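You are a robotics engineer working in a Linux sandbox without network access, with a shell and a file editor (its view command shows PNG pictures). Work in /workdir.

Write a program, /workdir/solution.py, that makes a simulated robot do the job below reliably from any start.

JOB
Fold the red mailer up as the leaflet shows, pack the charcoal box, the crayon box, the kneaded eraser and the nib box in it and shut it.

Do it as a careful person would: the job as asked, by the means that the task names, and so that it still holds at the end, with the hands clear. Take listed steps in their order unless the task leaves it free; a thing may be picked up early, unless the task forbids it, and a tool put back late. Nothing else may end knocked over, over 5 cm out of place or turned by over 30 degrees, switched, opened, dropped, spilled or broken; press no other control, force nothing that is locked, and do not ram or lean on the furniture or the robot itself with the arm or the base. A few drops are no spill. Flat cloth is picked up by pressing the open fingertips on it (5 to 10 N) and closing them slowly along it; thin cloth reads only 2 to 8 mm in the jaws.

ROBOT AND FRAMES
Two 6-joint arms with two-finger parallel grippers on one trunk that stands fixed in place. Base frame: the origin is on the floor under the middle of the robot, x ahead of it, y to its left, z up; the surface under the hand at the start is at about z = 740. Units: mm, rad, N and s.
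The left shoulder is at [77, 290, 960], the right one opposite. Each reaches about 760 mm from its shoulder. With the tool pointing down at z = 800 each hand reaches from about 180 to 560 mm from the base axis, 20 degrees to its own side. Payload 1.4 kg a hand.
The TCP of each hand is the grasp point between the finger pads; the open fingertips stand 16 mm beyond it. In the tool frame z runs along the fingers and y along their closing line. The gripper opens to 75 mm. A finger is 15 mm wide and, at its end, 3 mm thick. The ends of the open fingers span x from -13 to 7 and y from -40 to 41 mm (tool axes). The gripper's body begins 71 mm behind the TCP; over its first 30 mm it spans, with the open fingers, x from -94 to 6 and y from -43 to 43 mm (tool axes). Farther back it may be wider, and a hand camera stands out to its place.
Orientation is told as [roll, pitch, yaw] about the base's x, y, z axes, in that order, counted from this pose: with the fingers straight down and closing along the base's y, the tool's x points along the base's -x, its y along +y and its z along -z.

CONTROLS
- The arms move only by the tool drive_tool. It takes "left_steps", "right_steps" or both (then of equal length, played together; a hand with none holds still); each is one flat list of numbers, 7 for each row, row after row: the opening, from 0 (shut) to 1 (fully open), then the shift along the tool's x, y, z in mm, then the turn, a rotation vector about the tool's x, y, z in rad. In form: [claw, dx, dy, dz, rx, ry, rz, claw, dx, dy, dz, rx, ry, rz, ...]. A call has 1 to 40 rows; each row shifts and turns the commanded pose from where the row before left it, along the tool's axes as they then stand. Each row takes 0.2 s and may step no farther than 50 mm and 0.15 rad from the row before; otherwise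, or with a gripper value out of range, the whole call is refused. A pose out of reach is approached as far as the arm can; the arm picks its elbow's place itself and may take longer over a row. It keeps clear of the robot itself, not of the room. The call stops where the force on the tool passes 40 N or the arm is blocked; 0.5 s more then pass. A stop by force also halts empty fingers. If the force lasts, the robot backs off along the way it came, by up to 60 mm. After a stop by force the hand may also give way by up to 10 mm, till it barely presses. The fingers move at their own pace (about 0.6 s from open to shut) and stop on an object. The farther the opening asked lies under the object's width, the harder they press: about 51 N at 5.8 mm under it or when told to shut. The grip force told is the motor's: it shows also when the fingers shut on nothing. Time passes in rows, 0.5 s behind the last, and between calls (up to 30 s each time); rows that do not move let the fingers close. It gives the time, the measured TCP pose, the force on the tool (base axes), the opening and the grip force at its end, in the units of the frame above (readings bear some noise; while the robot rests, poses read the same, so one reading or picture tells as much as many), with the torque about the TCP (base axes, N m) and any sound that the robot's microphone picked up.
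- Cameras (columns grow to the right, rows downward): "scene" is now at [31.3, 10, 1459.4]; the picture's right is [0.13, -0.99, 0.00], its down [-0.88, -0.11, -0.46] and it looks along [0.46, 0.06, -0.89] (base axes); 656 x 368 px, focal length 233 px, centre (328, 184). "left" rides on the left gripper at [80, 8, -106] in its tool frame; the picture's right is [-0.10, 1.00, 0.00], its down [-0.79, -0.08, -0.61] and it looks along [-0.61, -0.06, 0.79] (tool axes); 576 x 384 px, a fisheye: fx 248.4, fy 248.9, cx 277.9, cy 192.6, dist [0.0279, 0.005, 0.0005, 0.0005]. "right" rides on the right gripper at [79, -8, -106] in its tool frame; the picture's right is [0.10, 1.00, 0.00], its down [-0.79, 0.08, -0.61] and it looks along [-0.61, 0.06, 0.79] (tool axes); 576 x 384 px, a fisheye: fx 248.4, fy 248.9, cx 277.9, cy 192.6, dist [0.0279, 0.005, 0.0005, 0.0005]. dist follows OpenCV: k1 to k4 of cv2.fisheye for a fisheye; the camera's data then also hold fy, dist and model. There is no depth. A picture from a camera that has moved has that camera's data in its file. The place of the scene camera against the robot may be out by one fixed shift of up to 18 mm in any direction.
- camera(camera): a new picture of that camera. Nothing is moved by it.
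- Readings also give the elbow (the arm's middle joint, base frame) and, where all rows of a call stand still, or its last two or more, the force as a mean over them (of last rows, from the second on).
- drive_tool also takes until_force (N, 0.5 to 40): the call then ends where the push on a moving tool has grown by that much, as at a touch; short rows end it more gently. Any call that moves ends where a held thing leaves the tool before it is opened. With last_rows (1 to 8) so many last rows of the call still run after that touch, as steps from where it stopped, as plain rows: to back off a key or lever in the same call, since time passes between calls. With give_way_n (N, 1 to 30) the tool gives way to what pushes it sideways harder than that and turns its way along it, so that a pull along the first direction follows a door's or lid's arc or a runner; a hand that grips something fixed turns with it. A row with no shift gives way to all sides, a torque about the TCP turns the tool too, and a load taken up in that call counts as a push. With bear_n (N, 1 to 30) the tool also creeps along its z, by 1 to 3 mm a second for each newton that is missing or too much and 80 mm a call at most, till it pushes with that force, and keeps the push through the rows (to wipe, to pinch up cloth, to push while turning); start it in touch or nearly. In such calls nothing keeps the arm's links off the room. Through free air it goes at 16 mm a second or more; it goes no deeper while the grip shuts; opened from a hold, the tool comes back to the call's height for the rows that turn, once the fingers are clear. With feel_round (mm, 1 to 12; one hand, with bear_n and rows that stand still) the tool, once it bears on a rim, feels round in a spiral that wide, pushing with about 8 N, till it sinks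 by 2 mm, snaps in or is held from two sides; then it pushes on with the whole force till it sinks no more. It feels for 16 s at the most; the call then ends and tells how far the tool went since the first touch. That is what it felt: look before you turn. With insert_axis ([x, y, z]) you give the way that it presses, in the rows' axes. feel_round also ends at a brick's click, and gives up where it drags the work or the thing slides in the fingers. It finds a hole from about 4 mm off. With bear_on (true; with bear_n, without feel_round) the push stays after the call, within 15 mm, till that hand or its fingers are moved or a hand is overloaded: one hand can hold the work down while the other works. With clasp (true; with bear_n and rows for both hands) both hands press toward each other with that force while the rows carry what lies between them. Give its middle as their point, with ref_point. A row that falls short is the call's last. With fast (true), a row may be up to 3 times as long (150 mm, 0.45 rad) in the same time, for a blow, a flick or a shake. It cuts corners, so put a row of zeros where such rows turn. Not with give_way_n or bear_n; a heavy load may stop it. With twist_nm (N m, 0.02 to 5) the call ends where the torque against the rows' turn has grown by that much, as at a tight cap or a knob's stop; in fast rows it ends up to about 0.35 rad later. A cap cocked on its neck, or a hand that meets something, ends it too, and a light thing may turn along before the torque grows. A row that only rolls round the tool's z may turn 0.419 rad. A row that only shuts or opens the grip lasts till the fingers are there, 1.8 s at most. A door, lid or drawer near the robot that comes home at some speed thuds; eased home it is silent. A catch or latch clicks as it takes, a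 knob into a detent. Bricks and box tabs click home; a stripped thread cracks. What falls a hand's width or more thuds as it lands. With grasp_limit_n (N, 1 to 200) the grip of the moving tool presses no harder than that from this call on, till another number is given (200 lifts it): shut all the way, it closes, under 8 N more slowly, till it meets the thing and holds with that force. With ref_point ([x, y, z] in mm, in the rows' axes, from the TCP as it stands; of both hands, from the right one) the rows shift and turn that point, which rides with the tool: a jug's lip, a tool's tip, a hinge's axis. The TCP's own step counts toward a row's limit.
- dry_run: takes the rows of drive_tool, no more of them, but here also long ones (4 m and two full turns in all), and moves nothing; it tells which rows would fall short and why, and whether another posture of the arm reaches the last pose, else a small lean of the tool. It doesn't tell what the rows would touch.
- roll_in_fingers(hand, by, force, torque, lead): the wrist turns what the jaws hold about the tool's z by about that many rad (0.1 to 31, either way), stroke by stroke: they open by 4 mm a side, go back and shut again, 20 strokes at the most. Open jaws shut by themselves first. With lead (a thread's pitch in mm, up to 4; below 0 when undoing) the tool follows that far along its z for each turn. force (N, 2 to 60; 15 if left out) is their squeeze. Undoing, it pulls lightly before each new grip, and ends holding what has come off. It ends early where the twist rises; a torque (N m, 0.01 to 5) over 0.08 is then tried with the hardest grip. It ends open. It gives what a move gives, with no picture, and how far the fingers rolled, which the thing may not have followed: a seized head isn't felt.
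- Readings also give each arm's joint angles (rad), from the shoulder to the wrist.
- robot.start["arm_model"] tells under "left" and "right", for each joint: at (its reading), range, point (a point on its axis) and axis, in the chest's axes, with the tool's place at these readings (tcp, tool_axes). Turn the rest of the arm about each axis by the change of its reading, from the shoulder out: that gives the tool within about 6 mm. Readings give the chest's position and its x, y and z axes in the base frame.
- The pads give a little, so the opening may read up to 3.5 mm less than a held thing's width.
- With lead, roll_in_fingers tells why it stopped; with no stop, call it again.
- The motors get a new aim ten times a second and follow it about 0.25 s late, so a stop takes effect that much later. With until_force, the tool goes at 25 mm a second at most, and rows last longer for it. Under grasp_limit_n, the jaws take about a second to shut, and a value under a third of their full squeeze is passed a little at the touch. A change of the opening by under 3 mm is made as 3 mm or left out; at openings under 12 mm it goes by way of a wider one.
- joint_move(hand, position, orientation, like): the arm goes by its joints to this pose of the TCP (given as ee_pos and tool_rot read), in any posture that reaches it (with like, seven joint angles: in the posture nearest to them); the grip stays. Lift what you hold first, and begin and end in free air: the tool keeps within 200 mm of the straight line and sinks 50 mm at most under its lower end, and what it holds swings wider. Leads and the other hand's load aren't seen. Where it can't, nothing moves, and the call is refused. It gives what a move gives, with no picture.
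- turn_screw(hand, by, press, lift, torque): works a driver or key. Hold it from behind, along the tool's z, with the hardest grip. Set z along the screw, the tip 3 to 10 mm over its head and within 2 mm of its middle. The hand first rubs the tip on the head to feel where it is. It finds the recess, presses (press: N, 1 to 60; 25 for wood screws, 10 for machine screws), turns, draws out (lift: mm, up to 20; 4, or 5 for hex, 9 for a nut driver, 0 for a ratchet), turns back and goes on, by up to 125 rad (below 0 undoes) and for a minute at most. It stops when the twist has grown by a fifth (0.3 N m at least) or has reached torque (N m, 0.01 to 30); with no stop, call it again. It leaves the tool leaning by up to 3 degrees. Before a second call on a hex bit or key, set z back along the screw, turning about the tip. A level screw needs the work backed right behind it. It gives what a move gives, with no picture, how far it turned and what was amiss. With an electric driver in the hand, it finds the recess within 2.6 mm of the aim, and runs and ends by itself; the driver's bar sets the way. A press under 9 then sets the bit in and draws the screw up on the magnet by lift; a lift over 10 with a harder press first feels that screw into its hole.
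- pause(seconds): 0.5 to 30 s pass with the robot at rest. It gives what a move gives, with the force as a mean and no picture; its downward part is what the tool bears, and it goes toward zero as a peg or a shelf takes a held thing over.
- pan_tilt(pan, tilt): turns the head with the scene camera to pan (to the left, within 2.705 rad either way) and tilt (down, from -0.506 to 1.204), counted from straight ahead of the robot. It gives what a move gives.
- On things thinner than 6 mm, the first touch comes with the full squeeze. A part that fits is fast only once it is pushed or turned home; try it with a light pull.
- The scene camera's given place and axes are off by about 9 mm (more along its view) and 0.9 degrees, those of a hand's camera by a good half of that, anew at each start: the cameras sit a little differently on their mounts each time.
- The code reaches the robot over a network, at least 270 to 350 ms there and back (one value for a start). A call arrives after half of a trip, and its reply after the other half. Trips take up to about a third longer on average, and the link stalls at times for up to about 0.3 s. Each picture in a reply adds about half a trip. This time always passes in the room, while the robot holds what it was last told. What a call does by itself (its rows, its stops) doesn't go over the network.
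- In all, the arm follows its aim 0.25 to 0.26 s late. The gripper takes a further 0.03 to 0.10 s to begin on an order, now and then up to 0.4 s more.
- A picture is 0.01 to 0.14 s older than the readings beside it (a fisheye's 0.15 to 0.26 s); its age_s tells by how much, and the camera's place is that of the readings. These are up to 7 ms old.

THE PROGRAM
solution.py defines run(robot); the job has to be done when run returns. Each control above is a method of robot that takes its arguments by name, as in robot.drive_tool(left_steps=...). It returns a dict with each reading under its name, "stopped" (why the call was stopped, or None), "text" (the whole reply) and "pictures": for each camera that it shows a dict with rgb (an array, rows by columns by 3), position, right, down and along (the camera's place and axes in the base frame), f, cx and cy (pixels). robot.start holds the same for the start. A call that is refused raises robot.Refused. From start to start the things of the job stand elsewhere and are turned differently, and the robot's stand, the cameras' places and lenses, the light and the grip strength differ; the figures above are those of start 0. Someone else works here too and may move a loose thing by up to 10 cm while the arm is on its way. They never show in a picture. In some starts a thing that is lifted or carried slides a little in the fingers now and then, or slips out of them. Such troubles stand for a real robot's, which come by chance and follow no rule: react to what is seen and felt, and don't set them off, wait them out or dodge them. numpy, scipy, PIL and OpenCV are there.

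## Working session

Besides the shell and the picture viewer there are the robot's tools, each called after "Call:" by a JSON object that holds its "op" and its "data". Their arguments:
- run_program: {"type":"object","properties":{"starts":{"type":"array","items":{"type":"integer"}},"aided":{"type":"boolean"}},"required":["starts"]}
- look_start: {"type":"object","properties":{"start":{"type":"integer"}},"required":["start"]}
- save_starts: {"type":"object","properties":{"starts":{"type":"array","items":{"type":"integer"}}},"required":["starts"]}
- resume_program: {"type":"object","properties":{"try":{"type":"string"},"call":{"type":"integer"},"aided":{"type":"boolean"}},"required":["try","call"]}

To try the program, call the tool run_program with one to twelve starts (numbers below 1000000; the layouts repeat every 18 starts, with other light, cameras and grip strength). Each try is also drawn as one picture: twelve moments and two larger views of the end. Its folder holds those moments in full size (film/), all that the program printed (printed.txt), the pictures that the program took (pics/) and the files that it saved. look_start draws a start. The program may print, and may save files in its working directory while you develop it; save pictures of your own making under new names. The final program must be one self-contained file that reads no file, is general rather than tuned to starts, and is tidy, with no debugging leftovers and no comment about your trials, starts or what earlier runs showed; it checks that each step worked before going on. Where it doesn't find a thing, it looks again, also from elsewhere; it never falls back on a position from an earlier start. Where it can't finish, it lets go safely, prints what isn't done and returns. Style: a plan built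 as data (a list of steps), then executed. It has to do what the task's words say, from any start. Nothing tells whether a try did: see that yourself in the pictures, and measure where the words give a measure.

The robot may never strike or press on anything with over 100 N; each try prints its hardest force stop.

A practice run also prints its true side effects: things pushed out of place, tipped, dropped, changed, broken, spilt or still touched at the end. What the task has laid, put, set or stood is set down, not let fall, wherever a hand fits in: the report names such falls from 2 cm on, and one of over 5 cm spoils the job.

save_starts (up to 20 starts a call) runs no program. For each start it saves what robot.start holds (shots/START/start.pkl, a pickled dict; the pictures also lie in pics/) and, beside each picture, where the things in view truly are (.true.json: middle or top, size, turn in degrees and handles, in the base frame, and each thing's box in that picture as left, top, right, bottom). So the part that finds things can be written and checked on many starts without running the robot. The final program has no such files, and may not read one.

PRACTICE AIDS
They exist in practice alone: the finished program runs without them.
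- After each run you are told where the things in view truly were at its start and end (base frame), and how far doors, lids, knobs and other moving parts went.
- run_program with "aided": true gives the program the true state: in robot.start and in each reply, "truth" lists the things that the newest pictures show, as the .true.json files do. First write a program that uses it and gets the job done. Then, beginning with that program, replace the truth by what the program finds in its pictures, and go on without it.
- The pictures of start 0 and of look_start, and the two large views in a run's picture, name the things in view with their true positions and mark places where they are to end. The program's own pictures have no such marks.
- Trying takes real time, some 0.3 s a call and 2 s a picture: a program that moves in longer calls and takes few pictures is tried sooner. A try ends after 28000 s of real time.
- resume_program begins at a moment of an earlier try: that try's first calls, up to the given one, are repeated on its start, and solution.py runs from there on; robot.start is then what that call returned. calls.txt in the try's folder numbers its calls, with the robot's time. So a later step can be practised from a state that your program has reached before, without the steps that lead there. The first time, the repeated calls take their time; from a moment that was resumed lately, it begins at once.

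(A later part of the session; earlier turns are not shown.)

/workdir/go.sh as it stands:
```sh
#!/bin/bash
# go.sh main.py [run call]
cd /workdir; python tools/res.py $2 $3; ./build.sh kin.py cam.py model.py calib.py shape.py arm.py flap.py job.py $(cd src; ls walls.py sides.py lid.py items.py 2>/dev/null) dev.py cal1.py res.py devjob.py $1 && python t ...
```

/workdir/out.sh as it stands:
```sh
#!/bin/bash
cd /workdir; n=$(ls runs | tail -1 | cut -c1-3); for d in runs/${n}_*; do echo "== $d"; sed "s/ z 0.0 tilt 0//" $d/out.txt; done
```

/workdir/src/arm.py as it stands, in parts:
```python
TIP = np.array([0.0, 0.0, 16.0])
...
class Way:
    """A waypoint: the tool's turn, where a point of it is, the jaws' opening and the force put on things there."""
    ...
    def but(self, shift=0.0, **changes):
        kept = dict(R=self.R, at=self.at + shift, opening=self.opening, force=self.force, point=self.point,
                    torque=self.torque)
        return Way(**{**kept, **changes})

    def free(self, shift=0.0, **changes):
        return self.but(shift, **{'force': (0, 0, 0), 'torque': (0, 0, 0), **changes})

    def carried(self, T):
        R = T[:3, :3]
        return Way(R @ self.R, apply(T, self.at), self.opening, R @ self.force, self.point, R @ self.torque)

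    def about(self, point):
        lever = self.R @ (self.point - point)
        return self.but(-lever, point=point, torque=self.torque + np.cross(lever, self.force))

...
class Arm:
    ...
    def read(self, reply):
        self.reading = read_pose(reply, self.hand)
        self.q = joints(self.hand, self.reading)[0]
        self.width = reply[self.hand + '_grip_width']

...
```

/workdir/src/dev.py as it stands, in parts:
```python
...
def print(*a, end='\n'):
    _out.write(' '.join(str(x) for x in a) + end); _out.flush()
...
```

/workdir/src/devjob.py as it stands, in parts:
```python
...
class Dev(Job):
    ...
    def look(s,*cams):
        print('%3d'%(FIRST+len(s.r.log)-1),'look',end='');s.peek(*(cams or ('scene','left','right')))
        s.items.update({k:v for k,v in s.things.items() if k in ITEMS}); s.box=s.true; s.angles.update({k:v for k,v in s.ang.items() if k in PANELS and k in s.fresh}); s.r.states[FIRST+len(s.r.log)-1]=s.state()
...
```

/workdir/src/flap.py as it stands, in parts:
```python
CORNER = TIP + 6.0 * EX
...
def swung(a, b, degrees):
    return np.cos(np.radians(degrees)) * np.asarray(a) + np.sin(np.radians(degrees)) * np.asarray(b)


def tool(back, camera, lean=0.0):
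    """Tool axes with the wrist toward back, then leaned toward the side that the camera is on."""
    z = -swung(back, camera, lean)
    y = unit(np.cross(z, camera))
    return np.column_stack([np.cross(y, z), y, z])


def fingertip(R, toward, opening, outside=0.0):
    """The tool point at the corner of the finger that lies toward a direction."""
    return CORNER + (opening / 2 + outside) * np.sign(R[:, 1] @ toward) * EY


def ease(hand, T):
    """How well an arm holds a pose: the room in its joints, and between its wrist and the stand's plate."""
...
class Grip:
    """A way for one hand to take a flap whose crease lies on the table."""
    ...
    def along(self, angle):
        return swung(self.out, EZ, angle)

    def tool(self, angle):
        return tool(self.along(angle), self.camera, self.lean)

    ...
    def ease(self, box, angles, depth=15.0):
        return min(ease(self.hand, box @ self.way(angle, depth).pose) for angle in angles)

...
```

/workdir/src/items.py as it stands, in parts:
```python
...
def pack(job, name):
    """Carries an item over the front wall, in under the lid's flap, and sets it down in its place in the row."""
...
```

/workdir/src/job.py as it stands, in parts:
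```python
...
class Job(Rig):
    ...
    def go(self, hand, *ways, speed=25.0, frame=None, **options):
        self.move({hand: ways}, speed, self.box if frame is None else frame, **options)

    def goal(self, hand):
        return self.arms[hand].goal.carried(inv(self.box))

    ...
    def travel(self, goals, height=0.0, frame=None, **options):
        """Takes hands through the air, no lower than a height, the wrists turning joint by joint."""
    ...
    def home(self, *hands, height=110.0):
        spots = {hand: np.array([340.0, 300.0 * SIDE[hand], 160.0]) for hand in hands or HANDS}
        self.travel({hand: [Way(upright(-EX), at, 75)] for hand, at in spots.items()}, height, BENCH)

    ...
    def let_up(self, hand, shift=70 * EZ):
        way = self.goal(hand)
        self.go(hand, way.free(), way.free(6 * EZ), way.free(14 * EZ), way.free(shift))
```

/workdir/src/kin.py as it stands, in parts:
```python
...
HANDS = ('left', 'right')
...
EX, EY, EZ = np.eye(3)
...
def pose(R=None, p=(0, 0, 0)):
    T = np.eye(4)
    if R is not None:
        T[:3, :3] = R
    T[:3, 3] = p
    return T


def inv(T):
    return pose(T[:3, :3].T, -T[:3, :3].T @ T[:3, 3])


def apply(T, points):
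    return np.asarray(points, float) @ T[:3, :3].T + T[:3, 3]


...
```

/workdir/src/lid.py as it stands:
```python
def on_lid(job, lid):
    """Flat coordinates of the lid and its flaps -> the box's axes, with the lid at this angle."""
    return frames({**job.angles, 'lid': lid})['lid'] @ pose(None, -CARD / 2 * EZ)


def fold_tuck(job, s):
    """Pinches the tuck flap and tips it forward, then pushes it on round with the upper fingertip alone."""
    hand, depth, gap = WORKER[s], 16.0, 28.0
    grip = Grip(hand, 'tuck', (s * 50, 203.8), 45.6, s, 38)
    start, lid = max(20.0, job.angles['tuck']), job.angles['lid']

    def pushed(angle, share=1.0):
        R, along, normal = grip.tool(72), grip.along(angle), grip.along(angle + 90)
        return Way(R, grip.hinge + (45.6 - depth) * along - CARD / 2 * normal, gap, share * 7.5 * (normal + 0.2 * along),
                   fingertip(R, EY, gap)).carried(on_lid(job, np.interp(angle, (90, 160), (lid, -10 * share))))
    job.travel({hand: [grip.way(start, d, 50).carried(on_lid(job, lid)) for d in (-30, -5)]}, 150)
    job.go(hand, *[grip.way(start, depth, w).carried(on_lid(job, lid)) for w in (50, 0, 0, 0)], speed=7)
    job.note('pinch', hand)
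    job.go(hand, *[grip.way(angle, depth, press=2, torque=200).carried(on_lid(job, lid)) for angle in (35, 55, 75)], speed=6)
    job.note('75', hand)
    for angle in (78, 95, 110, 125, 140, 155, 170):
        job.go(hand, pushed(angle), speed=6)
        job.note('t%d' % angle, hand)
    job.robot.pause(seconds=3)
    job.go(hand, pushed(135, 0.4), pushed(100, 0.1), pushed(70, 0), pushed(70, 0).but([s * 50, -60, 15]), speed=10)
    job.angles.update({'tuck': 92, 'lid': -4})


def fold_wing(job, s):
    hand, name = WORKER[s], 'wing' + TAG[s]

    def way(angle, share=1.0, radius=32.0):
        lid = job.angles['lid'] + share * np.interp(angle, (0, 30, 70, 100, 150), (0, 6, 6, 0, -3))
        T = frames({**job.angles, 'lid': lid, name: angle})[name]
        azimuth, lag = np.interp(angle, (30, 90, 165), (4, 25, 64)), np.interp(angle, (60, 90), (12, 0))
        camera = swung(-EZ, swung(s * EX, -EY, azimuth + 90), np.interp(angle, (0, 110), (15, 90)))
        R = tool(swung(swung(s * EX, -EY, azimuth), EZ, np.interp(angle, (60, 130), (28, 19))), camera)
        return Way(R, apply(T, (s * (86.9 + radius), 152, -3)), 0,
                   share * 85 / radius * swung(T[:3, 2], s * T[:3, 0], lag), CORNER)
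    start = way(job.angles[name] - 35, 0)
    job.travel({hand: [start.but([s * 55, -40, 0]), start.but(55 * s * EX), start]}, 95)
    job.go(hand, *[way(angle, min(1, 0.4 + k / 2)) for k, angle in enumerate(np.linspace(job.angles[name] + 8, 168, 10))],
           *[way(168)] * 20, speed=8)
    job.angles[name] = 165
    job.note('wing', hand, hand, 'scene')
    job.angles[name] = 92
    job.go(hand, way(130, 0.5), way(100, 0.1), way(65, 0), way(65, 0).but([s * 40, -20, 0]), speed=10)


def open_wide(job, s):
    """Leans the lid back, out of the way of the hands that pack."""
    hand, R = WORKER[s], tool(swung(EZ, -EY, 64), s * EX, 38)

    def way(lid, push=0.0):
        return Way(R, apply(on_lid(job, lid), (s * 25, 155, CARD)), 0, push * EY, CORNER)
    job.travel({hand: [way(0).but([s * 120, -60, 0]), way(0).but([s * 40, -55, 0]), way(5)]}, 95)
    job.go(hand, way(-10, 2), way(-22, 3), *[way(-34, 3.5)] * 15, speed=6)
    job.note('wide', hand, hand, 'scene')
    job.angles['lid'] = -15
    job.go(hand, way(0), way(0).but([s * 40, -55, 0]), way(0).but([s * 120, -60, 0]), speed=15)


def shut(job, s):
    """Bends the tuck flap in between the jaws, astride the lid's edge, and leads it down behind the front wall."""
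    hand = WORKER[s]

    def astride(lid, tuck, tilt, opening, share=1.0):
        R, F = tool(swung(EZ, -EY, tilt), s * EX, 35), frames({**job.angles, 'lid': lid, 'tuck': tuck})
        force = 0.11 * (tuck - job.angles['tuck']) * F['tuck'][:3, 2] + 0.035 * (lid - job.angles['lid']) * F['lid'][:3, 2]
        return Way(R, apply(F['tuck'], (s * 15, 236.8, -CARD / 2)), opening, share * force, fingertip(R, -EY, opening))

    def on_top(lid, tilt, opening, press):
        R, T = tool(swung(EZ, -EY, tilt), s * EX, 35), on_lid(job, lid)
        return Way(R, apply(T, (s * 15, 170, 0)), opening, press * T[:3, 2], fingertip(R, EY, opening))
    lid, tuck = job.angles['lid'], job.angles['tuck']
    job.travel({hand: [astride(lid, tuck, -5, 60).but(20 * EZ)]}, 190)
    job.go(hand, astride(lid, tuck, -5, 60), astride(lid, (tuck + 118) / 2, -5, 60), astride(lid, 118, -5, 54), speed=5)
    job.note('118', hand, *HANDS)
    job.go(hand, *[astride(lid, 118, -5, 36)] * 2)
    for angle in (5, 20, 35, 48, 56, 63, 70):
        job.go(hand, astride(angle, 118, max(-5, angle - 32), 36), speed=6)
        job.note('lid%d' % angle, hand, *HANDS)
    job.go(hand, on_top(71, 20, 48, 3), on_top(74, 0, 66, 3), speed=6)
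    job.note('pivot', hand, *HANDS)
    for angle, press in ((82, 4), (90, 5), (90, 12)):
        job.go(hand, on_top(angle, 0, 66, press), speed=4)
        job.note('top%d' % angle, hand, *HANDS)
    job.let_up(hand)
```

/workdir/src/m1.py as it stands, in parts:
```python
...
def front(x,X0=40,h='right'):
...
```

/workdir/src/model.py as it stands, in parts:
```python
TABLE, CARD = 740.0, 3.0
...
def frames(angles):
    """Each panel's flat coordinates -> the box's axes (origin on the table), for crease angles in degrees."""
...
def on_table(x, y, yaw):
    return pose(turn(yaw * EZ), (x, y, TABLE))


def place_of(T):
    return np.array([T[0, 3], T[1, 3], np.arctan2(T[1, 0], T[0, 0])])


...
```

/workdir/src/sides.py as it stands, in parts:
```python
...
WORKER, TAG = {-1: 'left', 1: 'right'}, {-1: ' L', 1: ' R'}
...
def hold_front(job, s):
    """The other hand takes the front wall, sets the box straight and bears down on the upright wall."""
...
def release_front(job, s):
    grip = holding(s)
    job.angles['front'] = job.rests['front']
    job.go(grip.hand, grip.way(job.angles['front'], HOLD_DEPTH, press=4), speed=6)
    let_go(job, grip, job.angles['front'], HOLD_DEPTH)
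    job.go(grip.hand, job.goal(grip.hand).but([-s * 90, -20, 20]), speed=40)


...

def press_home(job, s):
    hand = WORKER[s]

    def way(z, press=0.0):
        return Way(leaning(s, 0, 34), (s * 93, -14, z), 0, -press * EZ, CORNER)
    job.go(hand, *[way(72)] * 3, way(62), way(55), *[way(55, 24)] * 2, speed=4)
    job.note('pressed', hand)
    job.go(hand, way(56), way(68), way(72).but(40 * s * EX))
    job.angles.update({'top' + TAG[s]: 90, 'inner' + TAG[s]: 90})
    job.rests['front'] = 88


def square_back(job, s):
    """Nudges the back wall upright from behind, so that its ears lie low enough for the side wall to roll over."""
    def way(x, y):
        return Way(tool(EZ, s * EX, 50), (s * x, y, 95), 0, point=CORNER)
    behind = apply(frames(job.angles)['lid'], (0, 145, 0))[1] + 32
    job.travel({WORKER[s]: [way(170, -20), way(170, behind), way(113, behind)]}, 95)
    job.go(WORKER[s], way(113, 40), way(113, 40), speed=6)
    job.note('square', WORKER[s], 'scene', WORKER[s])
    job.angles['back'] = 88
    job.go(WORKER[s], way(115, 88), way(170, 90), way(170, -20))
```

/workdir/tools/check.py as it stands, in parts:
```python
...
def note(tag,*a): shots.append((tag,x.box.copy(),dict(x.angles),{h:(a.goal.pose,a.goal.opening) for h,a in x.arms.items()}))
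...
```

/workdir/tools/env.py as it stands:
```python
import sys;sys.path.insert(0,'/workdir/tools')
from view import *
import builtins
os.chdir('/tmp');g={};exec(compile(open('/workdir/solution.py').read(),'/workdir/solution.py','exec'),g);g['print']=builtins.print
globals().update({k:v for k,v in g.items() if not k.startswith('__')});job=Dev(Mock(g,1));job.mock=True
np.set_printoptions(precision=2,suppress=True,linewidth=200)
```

```bash
cd /workdir; cat > /tmp/a.py <<'EOF'
import sys;sys.path.insert(0,'/workdir/tools')
from env import *
for X in (450,430,375):
  B=on_table(X,0,-np.pi/2)
  for x in (15,45):
   for lean in (30,38,46):
    o=[]
    for lid,tuck,tilt,op,up in ((-14,72,-8,60,20),(-14,72,0,60,20),(-14,72,8,60,20),(-14,118,-8,36,0),(-14,118,0,36,0),(70,118,38,36,0)):
        R=tool(swung(EZ,-EY,tilt),EX,lean)
        o.append(ease('right',B@Way(R,apply(frames({'back':90,'lid':lid,'tuck':tuck})['tuck'],(x,236.8,0))+up*EZ,op,point=fingertip(R,-EY,op)).pose))
    print(X,x,lean,np.array(o))
EOF
python /tmp/a.py; grep -n "edge" tools/*.py | head
```

```text
450 15 30 [-0.27 -0.13  0.01 -0.12  0.03  0.8 ]
450 15 38 [-0.18 -0.04  0.1  -0.03  0.11  0.72]
450 15 46 [-0.09  0.04  0.18  0.06  0.2   0.67]
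450 45 30 [-0.22 -0.08  0.07 -0.07  0.08  0.71]
450 45 38 [-0.14 -0.    0.14  0.01  0.16  0.64]
450 45 46 [-0.06  0.07  0.22  0.09  0.23  0.6 ]
430 15 30 [-0.18 -0.05  0.09 -0.03  0.11  0.74]
430 15 38 [-0.09  0.04  0.18  0.06  0.2   0.65]
430 15 46 [0.   0.13 0.27 0.15 0.29 0.59]
430 45 30 [-0.13  0.    0.15  0.02  0.17  0.64]
430 45 38 [-0.07  0.08  0.23  0.1   0.25  0.57]
430 45 46 [0.03 0.16 0.3  0.18 0.33 0.52]
375 15 30 [0.05 0.18 0.31 0.2  0.34 0.58]
375 15 38 [0.15 0.28 0.41 0.3  0.44 0.49]
375 15 46 [0.25 0.37 0.5  0.41 0.54 0.41]
375 45 30 [0.1  0.23 0.37 0.26 0.4  0.48]
375 45 38 [0.19 0.32 0.46 0.35 0.49 0.4 ]
375 45 46 [0.28 0.41 0.54 0.44 0.58 0.33]
```

```bash
cd /workdir; python - <<'EOF'
p='src/lid.py';t=open(p).read()
a=t.index("def open_wide");b=t.index("def shut")
t=t[:a]+t[b:]
t=t.replace("s * EX, 35)","s * EX, 43)").replace("(s * 15, ","(s * 30, ")
a=t.index("    job.travel({hand: [astride(lid, tuck");b=t.index("        job.note('lid%d'")
t=t[:a]+"""    job.travel({hand: [astride(lid, tuck, 9, 66).but(20 * EZ)]}, 185)
    job.go(hand, astride(lid, tuck, 8, 66), astride(lid / 2, (tuck + 118) / 2, 4, 66), astride(8, 118, -2, 60), speed=5)
    job.note('118', hand, *HANDS)
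    job.go(hand, *[astride(8, 118, -2, 36)] * 2)
    for angle in (20, 35, 48, 56, 63, 70):
        job.go(hand, astride(angle, 118, max(-2, angle - 32), 36), speed=6)
"""+t[b:]
a=t.index("    def pushed");b=t.index("    job.travel({hand: [grip.way(start")
t=t[:a]+"""    def pushed(angle, lid, press):
        R = grip.tool(72)
        return Way(R, grip.hinge + (45.6 - depth) * grip.along(angle) - CARD / 2 * grip.along(angle + 90), gap,
                   press * swung(-EY, -EZ, 17 - 0.8 * lid), fingertip(R, EY, gap)).carried(on_lid(job, lid))
"""+t[b:]
a=t.index("    for angle in (78, 95");b=t.index("def fold_wing")
t=t[:a]+"""    for k in ((78, lid, 6), (100, lid, 7), (120, lid, 7), (130, -10, 7), (130, -22, 7), (130, -32, 7)):
        job.go(hand, pushed(*k), speed=6)
        job.note('t%d %d %d' % k, hand, hand, 'scene')
    job.robot.pause(seconds=3)
    job.go(hand, pushed(110, -22, 4), pushed(80, -14, 1), pushed(55, -14, 0), pushed(55, -14, 0).but([s * 50, -50, 15]), speed=10)
    job.angles.update({'tuck': 75, 'lid': -14})


"""+t[b:]
open(p,'w').write(t)
EOF
cat > src/m5.py <<'EOF'
def main(job):
    press_home(job,1);job.go('right',job.goal('right').but([20,-15,8]));job.look('scene','right');job.angles['back']=90
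    fold_tuck(job,1);job.look('scene','right');fold_wing(job,1);job.home('right');job.look()
    release_front(job,1);job.home('left');job.look()
    hold_front(job,-1);job.look('right','scene')
    fold_wing(job,-1);job.home('left');job.look()
    release_front(job,-1);job.home('right');job.look()
    for name in ('kneaded eraser','nib box','charcoal box','crayon box'):
        pack(job,name);job.home();job.look();print(name,(place_of(inv(job.box)@job.items[name])*[1,1,57.3]).round(0))
    shut(job,1);job.home('right');job.look()
EOF
./go.sh m5.py 58 196; FAR=600 python tools/check.py | grep -v LID
```

```text
1 LID right row 3/18 9 f+3 tuck press_home
2 LID right row 9/11 13 body tuck press_home
11 LID right row 2/3 3 f-2 tuck fold_tuck
12 LID right row 0/3 0 f-3 tuck fold_tuck
13 LID right row 0/15 0 f-3 tuck fold_tuck
14 LID right row 19/20 9 f+2 wing R fold_wing
15 LID right row 0/40 10 f+2 wing R fold_wing
17 LID right row 0/19 0 f-2 wing R fold_wing
28 LID left row 21/22 10 f-2 wing L fold_wing
29 LID left row 0/40 10 f-2 wing L fold_wing
31 LID left row 0/19 0 f-2 wing L fold_wing
67 LID right row 16/17 4 f-2 tuck shut
68 LID right row 0/3 0 f-2 tuck shut
69 LID right row 0/4 0 f-3 tuck shut
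70 LID right row 0/4 0 f-3 tuck shut
71 LID right row 0/4 7 body tuck shut
75 LID right row 9/10 13 f-4 wing R shut
76 LID right row 2/3 12 f-4 wing R shut
77 LID right row 2/3 11 f-4 wing R shut
78 LID right row 0/3 11 f-4 wing R shut
79 LID right row 0/9 11 f-4 wing R shut
ok 80 calls 223 s
14 fold_wing:822 ['right'] arms 99 upper upper stand 99 upper low 66 cam room 0.25 far 2
15 fold_wing:823 ['right'] arms 40 f-3 cam stand 99 upper low 68 cam room 0.30 far -2
45 pack:766/pick:732 ['right'] arms 99 upper upper stand 99 upper low 77 f-2 room 0.37 far -6
46 pack:766/pick:737 ['right'] arms 99 upper upper stand 99 upper low 32 f-2 room 0.56 far -6
ok 80 calls 224 s
```

Call:
{"op": "resume_program", "data": {"try": "058_start1", "call": 196, "aided": true}}

```text
start 1: the program ran to its end; ended at 794 s after 183 calls; force stops 0; side effects: none; picture: runs/063_start1/film.png
truly, at the start (base frame, mm): red mailer middle [377.0, 3.0, 741.0], turned -87.0 degrees; charcoal box middle [542.0, 316.0, 748.0], turned -117.0 degrees; red mailer inside top [381.0, 3.0, 743.0], turned -87.0 degrees; crayon box middle [357.0, -305.0, 748.0], turned -44.0 degrees; kneaded eraser middle [378.0, 283.0, 748.0], turned 107.0 degrees; nib box middle [585.0, -254.0, 748.0], turned 97.0 degrees; red mailer right front ear middle [306.0, -118.0, 741.0], turned to -0.0 degrees (shut 90.0, open 0.0); red mailer left front ear middle [295.0, 117.0, 741.0], turned to -0.0 degrees (shut 90.0, open 0.0); red mailer left wall top middle [370.0, 158.0, 741.0], turned to -0.0 degrees (shut 90.0, open 0.0); red mailer left inner wall middle [368.0, 187.0, 741.0], turned to 0.0 degrees (shut 90.0, open 0.0); red mailer left outer wall middle [371.0, 128.0, 741.0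], turned to -0.0 degrees (shut 90.0, open 0.0); red mailer right outer wall middle [383.0, -122.0, 741.0], turned to -0.0 degrees (shut 90.0, open 0.0); red mailer right wall top middle [384.0, -152.0, 741.0], turned to -0.0 degrees (shut 90.0, open 0.0); red mailer right inner wall middle [386.0, -180.0, 741.0], turned to 0.0 degrees (shut 90.0, open 0.0); red mailer front wall middle [299.0, -1.0, 741.0], turned to 0.0 degrees (shut 90.0, open 0.0); red mailer left back ear middle [448.0, 124.0, 741.0], turned to 0.0 degrees (shut 90.0, open 0.0)
truly, at the end (base frame, mm): red mailer middle [411.0, 3.0, 741.0], turned -103.0 degrees; charcoal box middle [422.0, 18.0, 751.0], turned 166.0 degrees; red mailer inside top [414.0, 2.0, 743.0], turned -103.0 degrees; crayon box middle [415.0, -27.0, 751.0], turned -11.0 degrees; kneaded eraser middle [431.0, 60.0, 751.0], turned 167.0 degrees; nib box middle [404.0, -65.0, 751.0], turned -11.0 degrees; red mailer right lid wing middle [412.0, -102.0, 840.0], turned to 39.3 degrees (shut 90.0, open 0.0); red mailer left wall top middle [433.0, 96.0, 795.0], turned to 82.9 degrees (shut 90.0, open 0.0); red mailer left lid wing middle [449.0, 83.0, 839.0], turned to 91.0 degrees (shut 90.0, open 0.0); red mailer right wall top middle [388.0, -90.0, 794.0], turned to 93.9 degrees (shut 90.0, open 0.0); red mailer left outer wall middle [434.0, 99.0, 768.0], turned to 89.5 degrees (shut 90.0, open 0.0); red mailer right outer wall middle [388.0, -93.0, 768.0], turned to 89.5 degrees (shut 90.0, open 0.0); red mailer left inner wall middle [432.0, 92.0, 770.0], turned to 96.2 degrees (shut 90.0, open 0.0); red mailer right inner wall middle [389.0, -86.0, 768.0], turned to 85.3 degrees (shut 90.0, open 0.0); red mailer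 tuck flap middle [413.0, 3.0, 890.0], turned to 77.2 degrees (shut 90.0, open 0.0); red mailer front wall middle [361.0, 15.0, 768.0], turned to 90.4 degrees (shut 90.0, open 0.0)
truly, parts that move: red mailer right front ear turns from 90 (shut) to 0 (open) degrees: -0 at the start, -0 to 90 on the way, 89.4 at the end; red mailer left front ear turns from 90 (shut) to 0 (open) degrees: -0 at the start, -0 to 89.4 on the way, 89.4 at the end; red mailer left wall top turns from 90 (shut) to 0 (open) degrees: -0 at the start, -0 to 82.9 on the way, 82.9 at the end; red mailer left inner wall turns from 90 (shut) to 0 (open) degrees: 0 at the start, 0 to 96.2 on the way, 96.2 at the end; red mailer left outer wall turns from 90 (shut) to 0 (open) degrees: -0 at the start, -0 to 89.5 on the way, 89.5 at the end; red mailer right outer wall turns from 90 (shut) to 0 (open) degrees: -0 at the start, -0 to 90.5 on the way, 89.5 at the end; red mailer right wall top turns from 90 (shut) to 0 (open) degrees: -0 at the start, -0 to 94 on the way, 93.9 at the end; red mailer right inner wall turns from 90 (shut) to 0 (open) degrees: 0 at the start, 0 to 99.1 on the way, 85.3 at the end
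```

```bash
cd /workdir; ./out.sh
```

```text
== runs/063_start1
197 pressed r [ 98.1 -13.8  55.2] goal [ 93. -14.  55.] F [ -0.3   0.  -24.8] w 0.0  | box [-1.  1. -0.] {'inner R': 85.2, 'top R': 93.9}
200 look  | box [-1.  1. -0.] z 1.0 tilt 0 {}
204 pinch r [ 51.4  42.5 179. ] goal [ 50.   41.9 181.5] F [-0.6  0.6 -0.8] w 2.2  | box [ 0.  0. -0.] z 1.0 tilt 0 {'tuck': 19.2}
206 75 r [ 51.9  25.6 161.2] goal [ 50.   23.4 161.5] F [ 2.1 -1.9  2.5] w 2.2  | box [ 0.  0. -0.] z 1.0 tilt 0 {'tuck': 73.8}
208 t78 0 6 r [ 52.9  26.5 162.1] goal [ 50.   23.3 161.4] F [ 1.1 -1.2 -5.2] w 28.5  | box [ 0.  0. -0.] {'tuck': 71.7, 'lid': 3.0}
211 t100 0 7 r [ 54.3  28.1 161.3] goal [ 50.   22.5 150.1] F [ 0.2  0.6 -7.5] w 28.9  | box [ 0.  0. -0.] {'tuck': 75.1}
214 t120 0 7 r [ 52.8  33.7 156. ] goal [ 50.   25.5 140.3] F [ 0.4 -0.8 -6.8] w 28.9  | box [ 0.  0. -0.] {'tuck': 92.2, 'lid': -1.2}
217 t130 -10 7 r [ 52.4  47.9 144.6] goal [ 50.   42.5 138.7] F [ 0.3 -0.3 -6.5] w 28.5  | box [ 0.  0. -0.] {'tuck': 126.0, 'lid': -6.1}
220 t130 -22 7 r [72.4 30.2 77.4] goal [ 50.   60.2 138.7] F [ 0.6 -1.5  1.2] w 28.1  | box [ 0.  0. -0.] z 1.0 tilt 0 {}
223 t130 -32 7 r [70.  43.8 82.1] goal [ 50.   74.7 136. ] F [ 0.3 -0.2  0.3] w 28.1  | box [ 0.  0. -0.] {}
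227 look  | box [ 0.  0. -0.] z 1.0 tilt 0 {'tuck': 59.2, 'lid': -2.3}
232 wing r [ 79.7  65.4 107.9] goal [ 56.2  47.9 102.6] F [-4.8  2.6 -1.5] w 0.0  | box [-3.  3.  2.] z 1.0 tilt 0 {'lid': 0.8, 'wing R': 73.2}
236 look  | box [-1. -2. -0.] z 1.0 tilt 0 {}
244 look  | box [ 0. -1. -0.] {'wing R': 41.0}
251 look  | box [ 1. -1.  1.] {}
256 wing l [-61.1  47.  105.7] goal [-56.2  42.7 102.1] F [ 1.9  3.3 -1.1] w 0.0  | box [ 0.  0. -0.] {'lid': -5.6, 'wing L': 155.2}
260 look  | box [ 0.  0. -0.] z 1.0 tilt 0 {'lid': -1.4}
268 look  | box [ 0. -1. -0.] {'wing L': 91.2}
272 find kneaded eraser  | box [ 0.  0. -0.] {}
[0. 0. 0.]
278 over l [-57.6 -29.6  79. ] goal [-57.8 -26.3  81.7] F [-0.3 -0.  -0.1] w 31.1  | box [ 0.  0. -0.] {}
282 down l [-50.6   3.2  35. ] goal [-53.    4.   35.3] F [-0.3 -0.   0.2] w 36.3  | box [ 0.  0. -0.] {}
285 look  | box [ 0.  0. -0.] {}
kneaded eraser [-59.   4. -90.]
289 find nib box  | box [ 0.  0. -0.] {}
[ 0.  0. -0.]
295 over r [ 61.  -27.5  79.3] goal [ 60.7 -26.3  81.9] F [-0.1 -0.3  1.3] w 25.5  | box [ 0.  0. -0.] {}
299 down r [55.9  4.7 34.3] goal [55.6  4.  35.3] F [-0.2 -0.3  0.4] w 30.3  | box [-1.  1. -0.] {}
302 look  | box [-1.  1. -0.] {}
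nib box [65.  4. 90.]
306 find charcoal box  | box [ 0.  0. -0.] {}
[ 0.  0. -0.]
312 over l [-16.8 -29.2  76.5] goal [-16.4 -26.3  79.4] F [-0.3 -0.2 -0. ] w 31.4  | box [ 0.  0. -0.] {}
316 down l [-17.1   5.5  30.9] goal [-15.    4.   33.5] F [-0.1 -0.7  1.2] w 36.6  | box [ 1.  1. -0.] {}
319 look  | box [ 1.  1. -0.] {}
charcoal box [-18.   5. -92.]
323 find crayon box  | box [ 0.  0. -0.] {}
[0. 0. 0.]
329 over r [ 24.3 -28.4  75.7] goal [ 24.1 -26.3  79.9] F [ 0.1 -0.1  1. ] w 29.6  | box [ 0.  0. -0.] {}
333 down r [23.3  4.9 31.2] goal [22.1  4.  33.9] F [-0.1 -0.7  1.4] w 34.8  | box [-1. -0. -0.] {}
336 look  | box [-1. -0. -0.] {}
crayon box [26.  7. 91.]
341 118 r [ 35.6  26.5 121.1] goal [ 30.   11.8 135. ] F [ 0.5  1.2 -2. ] w 59.6  | box [0. 2. 1.] z 6.0 tilt 6 {'tuck': 106.0}
345 lid20 r [ 36.3  28.7 119.6] goal [ 30.   -4.1 124.9] F [ 0.4 -0.  -1.2] w 46.2  | box [ 0.  4. -0.] z 3.0 tilt 3 {}
348 lid35 r [ 36.6  24.1 115.5] goal [ 30.  -20.4 107.9] F [-0.8  0.1 -2.4] w 46.2  | box [ 0.  5. -0.] z 1.0 tilt 0 {'tuck': 109.3}
351 lid48 r [ 36.4  16.  107.2] goal [ 30.  -30.6  90.2] F [ 0.  -0.9 -0.5] w 46.2  | box [ 0.  6. -1.] {'tuck': 113.1, 'lid': 8.1}
354 lid56 r [ 37.8  13.4 103.7] goal [ 30.  -34.7  78.3] F [ 0.1 -1.4 -0.6] w 46.2  | box [ 0.  7. -2.] z 2.0 tilt 1 {'tuck': 116.2, 'lid': 13.0}
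357 lid63 r [38.7 12.  99.6] goal [ 30.  -37.   67.5] F [-0.3 -1.6 -0.7] w 46.2  | box [ 1.  8. -3.] z 2.0 tilt 1 {'tuck': 118.6, 'lid': 18.0}
360 lid70 r [38.2 11.3 94.7] goal [ 30.  -37.9  56.6] F [ 0.8 -3.5  1.1] w 46.2  | box [ 1.  8. -3.] z 1.0 tilt 0 {'tuck': 121.1, 'lid': 23.3}
363 pivot r [35.1 20.7 93.7] goal [ 30.  -10.1  74.7] F [-2.3 -2.4 -6.1] w 65.9  | box [ -3. -17.  -8.] {'tuck': 77.3, 'lid': 10.8}
366 top82 r [34.6 21.6 94.6] goal [ 30.  -12.3  65.8] F [ -4.5  -0.4 -11.1] w 65.9  | box [ -3. -17.  -8.] z 1.0 tilt 0 {}
369 top90 r [34.9 25.2 94.4] goal [ 30.  -13.2  56.7] F [ -6.    1.3 -15.3] w 65.9  | box [ -3. -17.  -7.] z 4.0 tilt 4 {'lid': 18.9}
372 top90 r [37.5 31.2 93.9] goal [ 30.  -13.2  56.7] F [ -5.4   0.6 -20.2] w 65.9  | box [ -3. -15.  -7.] z 12.0 tilt 13 {'lid': 29.8}
376 look  | box [ -9. -34. -13.] {}
```

```bash
cd /workdir; cat > src/lid.py <<'EOF'
def on_lid(job, lid):
    """Flat coordinates of the lid and its flaps -> the box's axes, with the lid at this angle."""
    return frames({**job.angles, 'lid': lid})['lid'] @ pose(None, -CARD / 2 * EZ)


def tip_tuck(job, s):
    """Pinches the tuck flap and turns it level while leaning the lid back."""
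    hand, grip = WORKER[s], Grip(WORKER[s], 'tuck', (s * 50, 203.8), 45.6, s, 42)

    def way(lid, slope, depth=18.0, opening=0.0, share=0.0):
        return grip.way(slope - lid, depth, opening, 3.3 * share, 200 * share).carried(on_lid(job, lid))
    lid = job.angles['lid']
    slope = np.clip(lid + job.angles['tuck'], 20, 80)
    job.travel({hand: [way(lid, slope, -25, 50), way(lid, slope, -5, 50)]}, 150)
    job.go(hand, way(lid, slope, opening=50), *[way(lid, slope)] * 3, speed=7)
    job.note('pinch', hand)
    job.go(hand, *[way(*np.array([lid, slope]) * (1 - t) + np.array([-32, 88]) * t, share=min(1, 2 * t))
                   for t in np.linspace(0.2, 1, 5)], *[way(-32, 88, share=1)] * 15, speed=6)
    job.note('tipped', hand, *HANDS)
    job.angles.update(lid=-13, tuck=max(66, job.angles['tuck']))
    slope = min(80, job.angles['tuck'] - 13)
    job.go(hand, way(-13, slope), *[way(-13, slope, opening=40)] * 2, way(-13, slope, -25, 40), speed=10)


def squeeze_tuck(job, s):
    """Pushes the tuck flap down with one fingertip till the other is behind the lid, and shuts the jaws on the fold."""
    hand = WORKER[s]

    def way(lid, tuck, tilt, opening, press=0.0):
        R, T = tool(swung(EZ, -EY, tilt), s * EX, 40), frames({**job.angles, 'lid': lid, 'tuck': tuck})['tuck']
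        return Way(R, apply(T, (s * 45, 233, -CARD / 2)), opening, press * swung(-EZ, EY, 10), fingertip(R, -EY, opening))
    lid, tuck = job.angles['lid'], job.angles['tuck']
    job.travel({hand: [way(lid, tuck, 12, 60).but(20 * EZ)]}, 195)
    job.go(hand, way(lid, tuck, 10, 60), way(lid / 3, (tuck + 120) / 2, 4, 60, 0.06 * (120 - tuck)), speed=5)
    job.note('mid', hand, *HANDS)
    job.go(hand, way(0, 120, -2, 55, 0.11 * (120 - tuck)), speed=4)
    job.note('120', hand, *HANDS)
    job.go(hand, *[way(0, 122, -2, 30, 6)] * 2, way(0, 145, 0, 19, 5), way(0, 175, 0, 5, 2), speed=4)
    job.note('175', hand, *HANDS)
    job.robot.pause(seconds=8)
    job.angles.update(lid=-3, tuck=103)
    top = job.goal(hand).about(CORNER).free(opening=70)
    job.go(hand, job.goal(hand).free(), top, top.but([0, -15, 25]), top.but([0, -20, 45]), top.but([s * 60, -60, 45]), speed=12)


def tip_wing(job, s):
    """Pinches a wing of the lid and turns it to the front."""
    hand, name = WORKER[s], 'wing' + TAG[s]
    grip = Grip(hand, name, (s * 86.9, 156), 43.1, s, -25)

    def way(angle, depth=14.0, opening=0.0, torque=0.0):
        return grip.way(angle, depth, opening, torque=torque).carried(on_lid(job, job.angles['lid']))
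    start = max(12.0, job.angles[name])
    job.travel({hand: [way(start, -30, 50).but(-40 * EY), way(start, -25, 50), way(start, -5, 50)]}, 100)
    job.go(hand, way(start, opening=50), *[way(start)] * 3, speed=7)
    job.note('pinch', hand)
    job.go(hand, *[way(angle, torque=100) for angle in np.linspace(start + 15, 100, 5)], *[way(100, torque=100)] * 8, speed=8)
    job.note('tipped', hand)
    job.angles[name] = 54
    job.go(hand, way(54), *[way(54, opening=40)] * 2, way(54, -30, 40), speed=12)


def fold_wing(job, s):
    hand, name = WORKER[s], 'wing' + TAG[s]

    def way(angle, share=1.0, radius=31.0):
        T = frames({**job.angles, 'lid': job.angles['lid'] - share * np.interp(angle, (100, 160), (0, 4)), name: angle})[name]
        azimuth = np.interp(angle, (30, 90, 165), (12, 28, 64))
        R = tool(swung(swung(s * EX, -EY, azimuth), EZ, 20), swung(s * EX, -EY, azimuth + 90))
        return Way(R, apply(T, (s * (86.9 + radius), 152, -CARD / 2)), 0, share * 85 / radius * T[:3, 2], CORNER)
    rest = job.angles[name]
    start = way(rest - 30, 0)
    job.travel({hand: [start.but([s * 35, -25, 0]), start.but(25 * s * EX), start]})
    job.go(hand, *[way(rest + t * (168 - rest), min(1, 2 * t)) for t in np.linspace(0, 1, 9)], *[way(168)] * 20, speed=8)
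    job.angles[name] = 165
    job.note('wing', hand, hand, 'scene')
    job.angles[name] = 92
    job.go(hand, way(130, 0.5), way(100, 0.1), way(65, 0), way(65, 0).but([s * 40, -20, 0]), speed=10)


def shut(job, s):
    """Astride the lid's edge, pulls the lid over, bends the tuck flap in and leads it down behind the front wall."""
    hand = WORKER[s]

    def way(lid, tilt, opening, depth, press=None):
        R, T = tool(swung(EZ, -EY, tilt), s * EX, np.interp(lid, (0, 45), (42, 25))), on_lid(job, lid)
        edge, behind = apply(T, (s * 25, 203.8, 0)), max(lid, tilt)
        press = np.interp(lid - job.angles['lid'], (0, 30, 90), (0, 110, 200)) / (99 - depth) if press is None else press
        return Way(R, edge + depth * swung(-EZ, EY, behind), opening, press * T[:3, 2], fingertip(R, EY, opening))
    lid = job.angles['lid']
    job.travel({hand: [way(lid, 10, 72, 0).but([0, 11, 15])]}, 175)
    job.go(hand, way(lid, 8, 72, 16).but(11 * EY), way(lid, 8, 72, 16), speed=6)
    for k in ((5, 2, 72, 24), (18, 0, 72, 32), (30, 3, 72, 40), (38, 8, 58, 39), (45, 15, 40, 37), (55, 25, 40, 37), (63, 33, 40, 37), (69, 37, 40, 37),
              (71, 20, 54, 37), (74, 0, 70, 37), (82, 0, 70, 37), (90, 0, 70, 37, 5), (90, 0, 70, 37, 12)):
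        job.go(hand, way(*k), speed=6)
        job.note('lid%d' % k[0], hand, *HANDS)
    job.let_up(hand)
EOF
python - <<'EOF'
p='/workdir/src/sides.py';t=open(p).read()
a=t.index("def press_home");b=t.index("def square_back")
t=t[:a]+'''def press_home(job, s):
    hand = WORKER[s]

    def way(z, press=0.0):
        return Way(tool(swung(EZ, -EY, 8), s * EX, 8), (s * 93, -10, z), 0, -press * EZ, TIP + 2 * EX)
    job.travel({hand: [way(75).but([s * 60, -25, 0]), way(70)]})
    job.go(hand, way(62), way(52), *[way(53, 22)] * 2, speed=4)
    job.note('pressed', hand)
    job.go(hand, way(55), way(68), way(75).but([s * 60, -25, 0]))
    job.angles.update({'top' + TAG[s]: 90, 'inner' + TAG[s]: 90})
    job.rests['front'] = 88


'''+t[b:]
open(p,'w').write(t)
EOF
cat > src/m5.py <<'EOF'
def main(job):
    job.go('right',job.goal('right').but([60,-15,8]));press_home(job,1);job.look('scene','right');job.angles['back']=90
    tip_tuck(job,1);job.look('scene','right');squeeze_tuck(job,1);job.look('scene','right')
    tip_wing(job,1);job.look('right');fold_wing(job,1);job.home('right');job.look()
    release_front(job,1);job.home('left');job.look()
    hold_front(job,-1);job.look('right','scene')
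    tip_wing(job,-1);job.look('left');fold_wing(job,-1);job.home('left');job.look()
    tip_tuck(job,-1);job.home('left');job.look()
    release_front(job,-1);job.home('right');job.look()
    for name in ('kneaded eraser','nib box','charcoal box','crayon box'):
        pack(job,name);job.home();job.look();print(name,(place_of(inv(job.box)@job.items[name])*[1,1,57.3]).round(0))
    shut(job,1);job.home('right');job.look()
EOF
./go.sh m5.py 58 196 | grep -v "LID.*shut"; FAR=600 python tools/check.py | grep -v LID
```

```text
7 LID right row 21/35 1 f-2 lid tip_tuck
7 tip_tuck:798 ['right'] arms 34 f+4 f+4 stand 94 m4 low 98 body room 0.00 far -219
8 LID right row 3/16 4 f-2 tuck tip_tuck
10 LID right row 9/11 13 f+2 tuck squeeze_tuck
11 LID right row 4/5 10 f+2 tuck squeeze_tuck
12 LID right row 6/11 0 f-2 tuck squeeze_tuck
13 LID right row 0/17 0 f-2 tuck squeeze_tuck
16 LID right row 21/28 8 f+2 tuck tip_wing
17 LID right row 0/17 10 f+2 tuck tip_wing
19 LID right row 12/37 0 f-2 wing R fold_wing
20 LID right row 0/15 0 f-2 wing R fold_wing
33 LID left row 21/28 8 f-2 tuck tip_wing
34 LID left row 0/17 10 f-2 tuck tip_wing
36 LID left row 12/37 0 f-2 wing L fold_wing
37 LID left row 0/15 0 f-2 wing L fold_wing
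39 tip_tuck:795 ['left'] arms 40 f-4 body stand 32 m4 low 124 f-4 room 0.02 far -290
40 tip_tuck:796 ['left'] arms 36 f-4 f+3 stand 49 m4 low 120 f-4 room 0.07 far -267
call 41 the left hand cannot reach [509.  50. 890.] {'left': array([ 0.54,  0.7 ,  2.46, -1.52,  1.35, -1.51]), 'right': array([ 0.46,  0.58,  1.96,  0.32,  1.04, -1.  ])} ['main:1265', 'tip_tuck:798', 'go:637', 'move:1231']
7 tip_tuck:798 ['right'] arms 34 f+4 f+4 stand 94 m4 low 98 body room 0.00 far -94
call 39 the left hand cannot reach [368.  46. 907.] {'left': array([ 0.86,  0.32,  2.9 , -1.48,  1.68, -1.36]), 'right': array([ 0.55,  0.42,  2.25,  0.15,  1.08, -0.9 ])} ['main:1265', 'tip_tuck:795', 'travel:655', 'move:1231']
```

```bash
cd /workdir; python - <<'EOF'
p='/workdir/src/lid.py';t=open(p).read()
t=t.replace("[-32, 88]","[-37, 77]").replace("way(-32, 88,","way(-37, 77,").replace("20, 80)","20, 60)")
t=t.replace("def tip_wing",'''def lean_lid(job, s):
    """Pushes the lid back by the tuck flap's edge, out of the way of the hands that pack."""
    hand, R = WORKER[s], tool(swung(EZ, -EY, 25), s * EX, 30)

    def way(lid, push=0.0):
        edge = apply(frames({**job.angles, 'lid': lid})['tuck'], (s * 45, 249.4, 0))
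        return Way(R, edge - 5 * EY, 0, push * EY, TIP - 18 * EZ)
    start = way(job.angles['lid'])
    job.travel({hand: [start.but([s * 60, -35, 10]), start.but(-15 * EY)]}, 130)
    job.go(hand, start, way(-20, 1), *[way(-33, 1.4)] * 15, speed=8)
    job.note('leaned', hand, *HANDS)
    job.go(hand, start, start.but([s * 60, -35, 10]), speed=15)
    job.angles['lid'] = -16


def tip_wing''')
open(p,'w').write(t)
EOF
sed -i 's/tip_tuck(job,-1)/lean_lid(job,-1)/' src/m5.py
./go.sh m5.py 58 196 | grep -v "LID.*\(shut\|_\)"; FAR=600 python tools/check.py | grep -v LID
```

```text
ok 92 calls 279 s
55 pack:766/pick:732 ['right'] arms 99 upper upper stand 99 upper low 77 f-2 room 0.37 far -6
56 pack:766/pick:737 ['right'] arms 99 upper upper stand 99 upper low 32 f-2 room 0.56 far -6
ok 92 calls 280 s
```

Call:
{"op": "resume_program", "data": {"try": "058_start1", "call": 196, "aided": true}}

```text
start 1: the program ran to its end; ended at 525 s after 21 calls; force stops 1, the hardest at 40 N; side effects: kit box front is still touched; kit box lid is still touched; kit box flap is still touched; picture: runs/064_start1/film.png
truly, at the start (base frame, mm): red mailer middle [377.0, 3.0, 741.0], turned -87.0 degrees; charcoal box middle [542.0, 316.0, 748.0], turned -117.0 degrees; red mailer inside top [381.0, 3.0, 743.0], turned -87.0 degrees; crayon box middle [357.0, -305.0, 748.0], turned -44.0 degrees; kneaded eraser middle [378.0, 283.0, 748.0], turned 107.0 degrees; nib box middle [585.0, -254.0, 748.0], turned 97.0 degrees; red mailer right front ear middle [306.0, -118.0, 741.0], turned to -0.0 degrees (shut 90.0, open 0.0); red mailer left front ear middle [295.0, 117.0, 741.0], turned to -0.0 degrees (shut 90.0, open 0.0); red mailer left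 wall top middle [370.0, 158.0, 741.0], turned to -0.0 degrees (shut 90.0, open 0.0); red mailer left inner wall middle [368.0, 187.0, 741.0], turned to 0.0 degrees (shut 90.0, open 0.0); red mailer left outer wall middle [371.0, 128.0, 741.0], turned to -0.0 degrees (shut 90.0, open 0.0); red mailer right outer wall middle [383.0, -122.0, 741.0], turned to -0.0 degrees (shut 90.0, open 0.0); red mailer right wall top middle [384.0, -152.0, 741.0], turned to -0.0 degrees (shut 90.0, open 0.0); red mailer right inner wall middle [386.0, -180.0, 741.0], turned to 0.0 degrees (shut 90.0, open 0.0); red mailer front wall middle [299.0, -1.0, 741.0], turned to 0.0 degrees (shut 90.0, open 0.0); red mailer left back ear middle [448.0, 124.0, 741.0], turned to 0.0 degrees (shut 90.0, open 0.0)
truly, at the end (base frame, mm): red mailer middle [445.0, -5.0, 742.0], turned -90.0 degrees; charcoal box middle [542.0, 316.0, 748.0], turned -117.0 degrees; red mailer inside top [449.0, -5.0, 743.0], turned -90.0 degrees; crayon box middle [347.0, -384.0, 748.0], turned 0.0 degrees; kneaded eraser middle [375.0, 294.0, 748.0], turned 179.0 degrees; nib box middle [546.0, -372.0, 748.0], turned 30.0 degrees; red mailer left inner wall middle [445.0, 86.0, 770.0], turned to 96.2 degrees (shut 90.0, open 0.0); red mailer left wall top middle [444.0, 90.0, 795.0], turned to 82.9 degrees (shut 90.0, open 0.0); red mailer left outer wall middle [444.0, 93.0, 768.0], turned to 89.5 degrees (shut 90.0, open 0.0); red mailer front wall middle [394.0, -6.0, 768.0], turned to 90.0 degrees (shut 90.0, open 0.0); red mailer tuck flap middle [475.0, -5.0, 905.0], turned to 63.0 degrees (shut 90.0, open 0.0); red mailer right lid wing middle [496.0, -111.0, 845.0], turned to 0.0 degrees (shut 90.0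, open 0.0); red mailer lid middle [496.0, -5.0, 844.0], turned to -1.5 degrees (shut 90.0, open 0.0); red mailer back wall middle [496.0, -5.0, 768.0], turned to 91.4 degrees (shut 90.0, open 0.0); red mailer left lid wing middle [494.0, 101.0, 845.0], turned to 1.2 degrees (shut 90.0, open 0.0); red mailer right wall top middle [446.0, -100.0, 795.0], turned to 86.4 degrees (shut 90.0, open 0.0)
truly, parts that move: red mailer right front ear turns from 90 (shut) to 0 (open) degrees: -0 at the start, -0 to 90 on the way, 90 at the end; red mailer left front ear turns from 90 (shut) to 0 (open) degrees: -0 at the start, -0 to 89.4 on the way, 89.4 at the end; red mailer left wall top turns from 90 (shut) to 0 (open) degrees: -0 at the start, -0 to 82.9 on the way, 82.9 at the end; red mailer left inner wall turns from 90 (shut) to 0 (open) degrees: 0 at the start, 0 to 96.2 on the way, 96.2 at the end; red mailer left outer wall turns from 90 (shut) to 0 (open) degrees: -0 at the start, -0 to 89.5 on the way, 89.5 at the end; red mailer right outer wall turns from 90 (shut) to 0 (open) degrees: -0 at the start, -0 to 90.5 on the way, 89.5 at the end; red mailer right wall top turns from 90 (shut) to 0 (open) degrees: -0 at the start, -0 to 86.4 on the way, 86.4 at the end; red mailer right inner wall turns from 90 (shut) to 0 (open) degrees: 0 at the start, 0 to 99.1 on the way, 92.8 at the end
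```

```bash
cd /workdir; ./out.sh | grep -v "over\|down\|find\|^\["
```

```text
== runs/064_start1
199 pressed r [ 93.2 -10.8  59.9] goal [ 93. -10.  53.] F [ -0.1   0.5 -24.8] w 0.0  | box [-1.  1. -0.] {'inner R': 92.9, 'top R': 86.3}
201 look  | box [-1.  1. -0.] z 1.0 tilt 0 {}
205 pinch r [ 51.   42.  178.1] goal [ 50.   42.5 179.6] F [-0.4  0.5 -0.9] w 2.2  | box [ 0.  0. -0.] z 1.0 tilt 0 {'tuck': 19.3}
207 tipped r [ 52.5  86.1 143.8] goal [ 50.   84.5 139.9] F [-0.2  3.8 -1.7] w 2.2  | box [ 0.  0. -0.] {'tuck': 109.8, 'lid': -26.3, 'back': 84.1}
210 look  | box [ 0.  0. -0.] z 1.0 tilt 0 {'tuck': 62.6, 'lid': -12.1, 'back': 89.2}
214 mid r [ 48.7  46.2 159.9] goal [ 45.   31.7 156.6] F [-0.4 -0.9 -3.8] w 59.9  | box [ 0.  0. -0.] {'tuck': 73.6, 'lid': -0.8, 'back': 91.2}
TEXT ['stops so far: 1, the hardest at 40 N', 'stopped in row 5 (right hand): the force on the tool passed its limit at 40 N (the readings are from after the stop); the commanded pose is now the measured one']
 55, 0.11 * (120 - tuck)), speed=4)
    ~~~~~~^^^^^^^^^^^^^^^^^^^^^^^^^^^^^^^^^^^^^^^^^^^^^^^^^^^^^^^^^
  File "solution.py", line 637, in go
    self.move({hand: ways}, speed, self.box if frame is None else frame, **options)
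    ~~~~~~~~~^^^^^^^^^^^^^^^^^^^^^^^^^^^^^^^^^^^^^^^^^^^^^^^^^^^^^^^^^^^^^^^^^^^^^^
  File "solution.py", line 1246, in move
    try: Job.move(s,*a,**k)
         ~~~~~~~~^^^^^^^^^^
  File "solution.py", line 513, in move
    raise Trouble('a move was cut short: ' + why)
<run_path>.Trouble: a move was cut short: stopped in row 5 (right hand): the force on the tool passed its limit at 40 N (the readings are from after the stop); the commanded pose is now the measured one
```

```bash
cd /workdir; python tools/mont.py 64 2 1.0 -4: ; ls runs/064_start1/film; cat tools/calls.py | head -20
```

```text
4
00_477s.png
01_477s.png
02_494s.png
03_494s.png
04_494s.png
05_494s.png
06_515s.png
07_515s.png
08_515s.png
09_515s.png
10_525s.png
11_525s.png
import sys;sys.path.insert(0,'/workdir/tools')
from common import *
d,log,n=load(sys.argv[1]);a,b=(int(x) for x in sys.argv[2:4])
for i,(name,kw,r) in enumerate(log):
    if name=='drive_tool' and a<=i<=b: print(i,{k[:5]:(len(v)//7 if 'steps' in k else v) for k,v in kw.items()},r['time_s'],*[(r[h+'_force'],r[h+'_grip_width'],r[h+'_grasp_force']) for h in('left','right') if h+'_steps' in kw])
```

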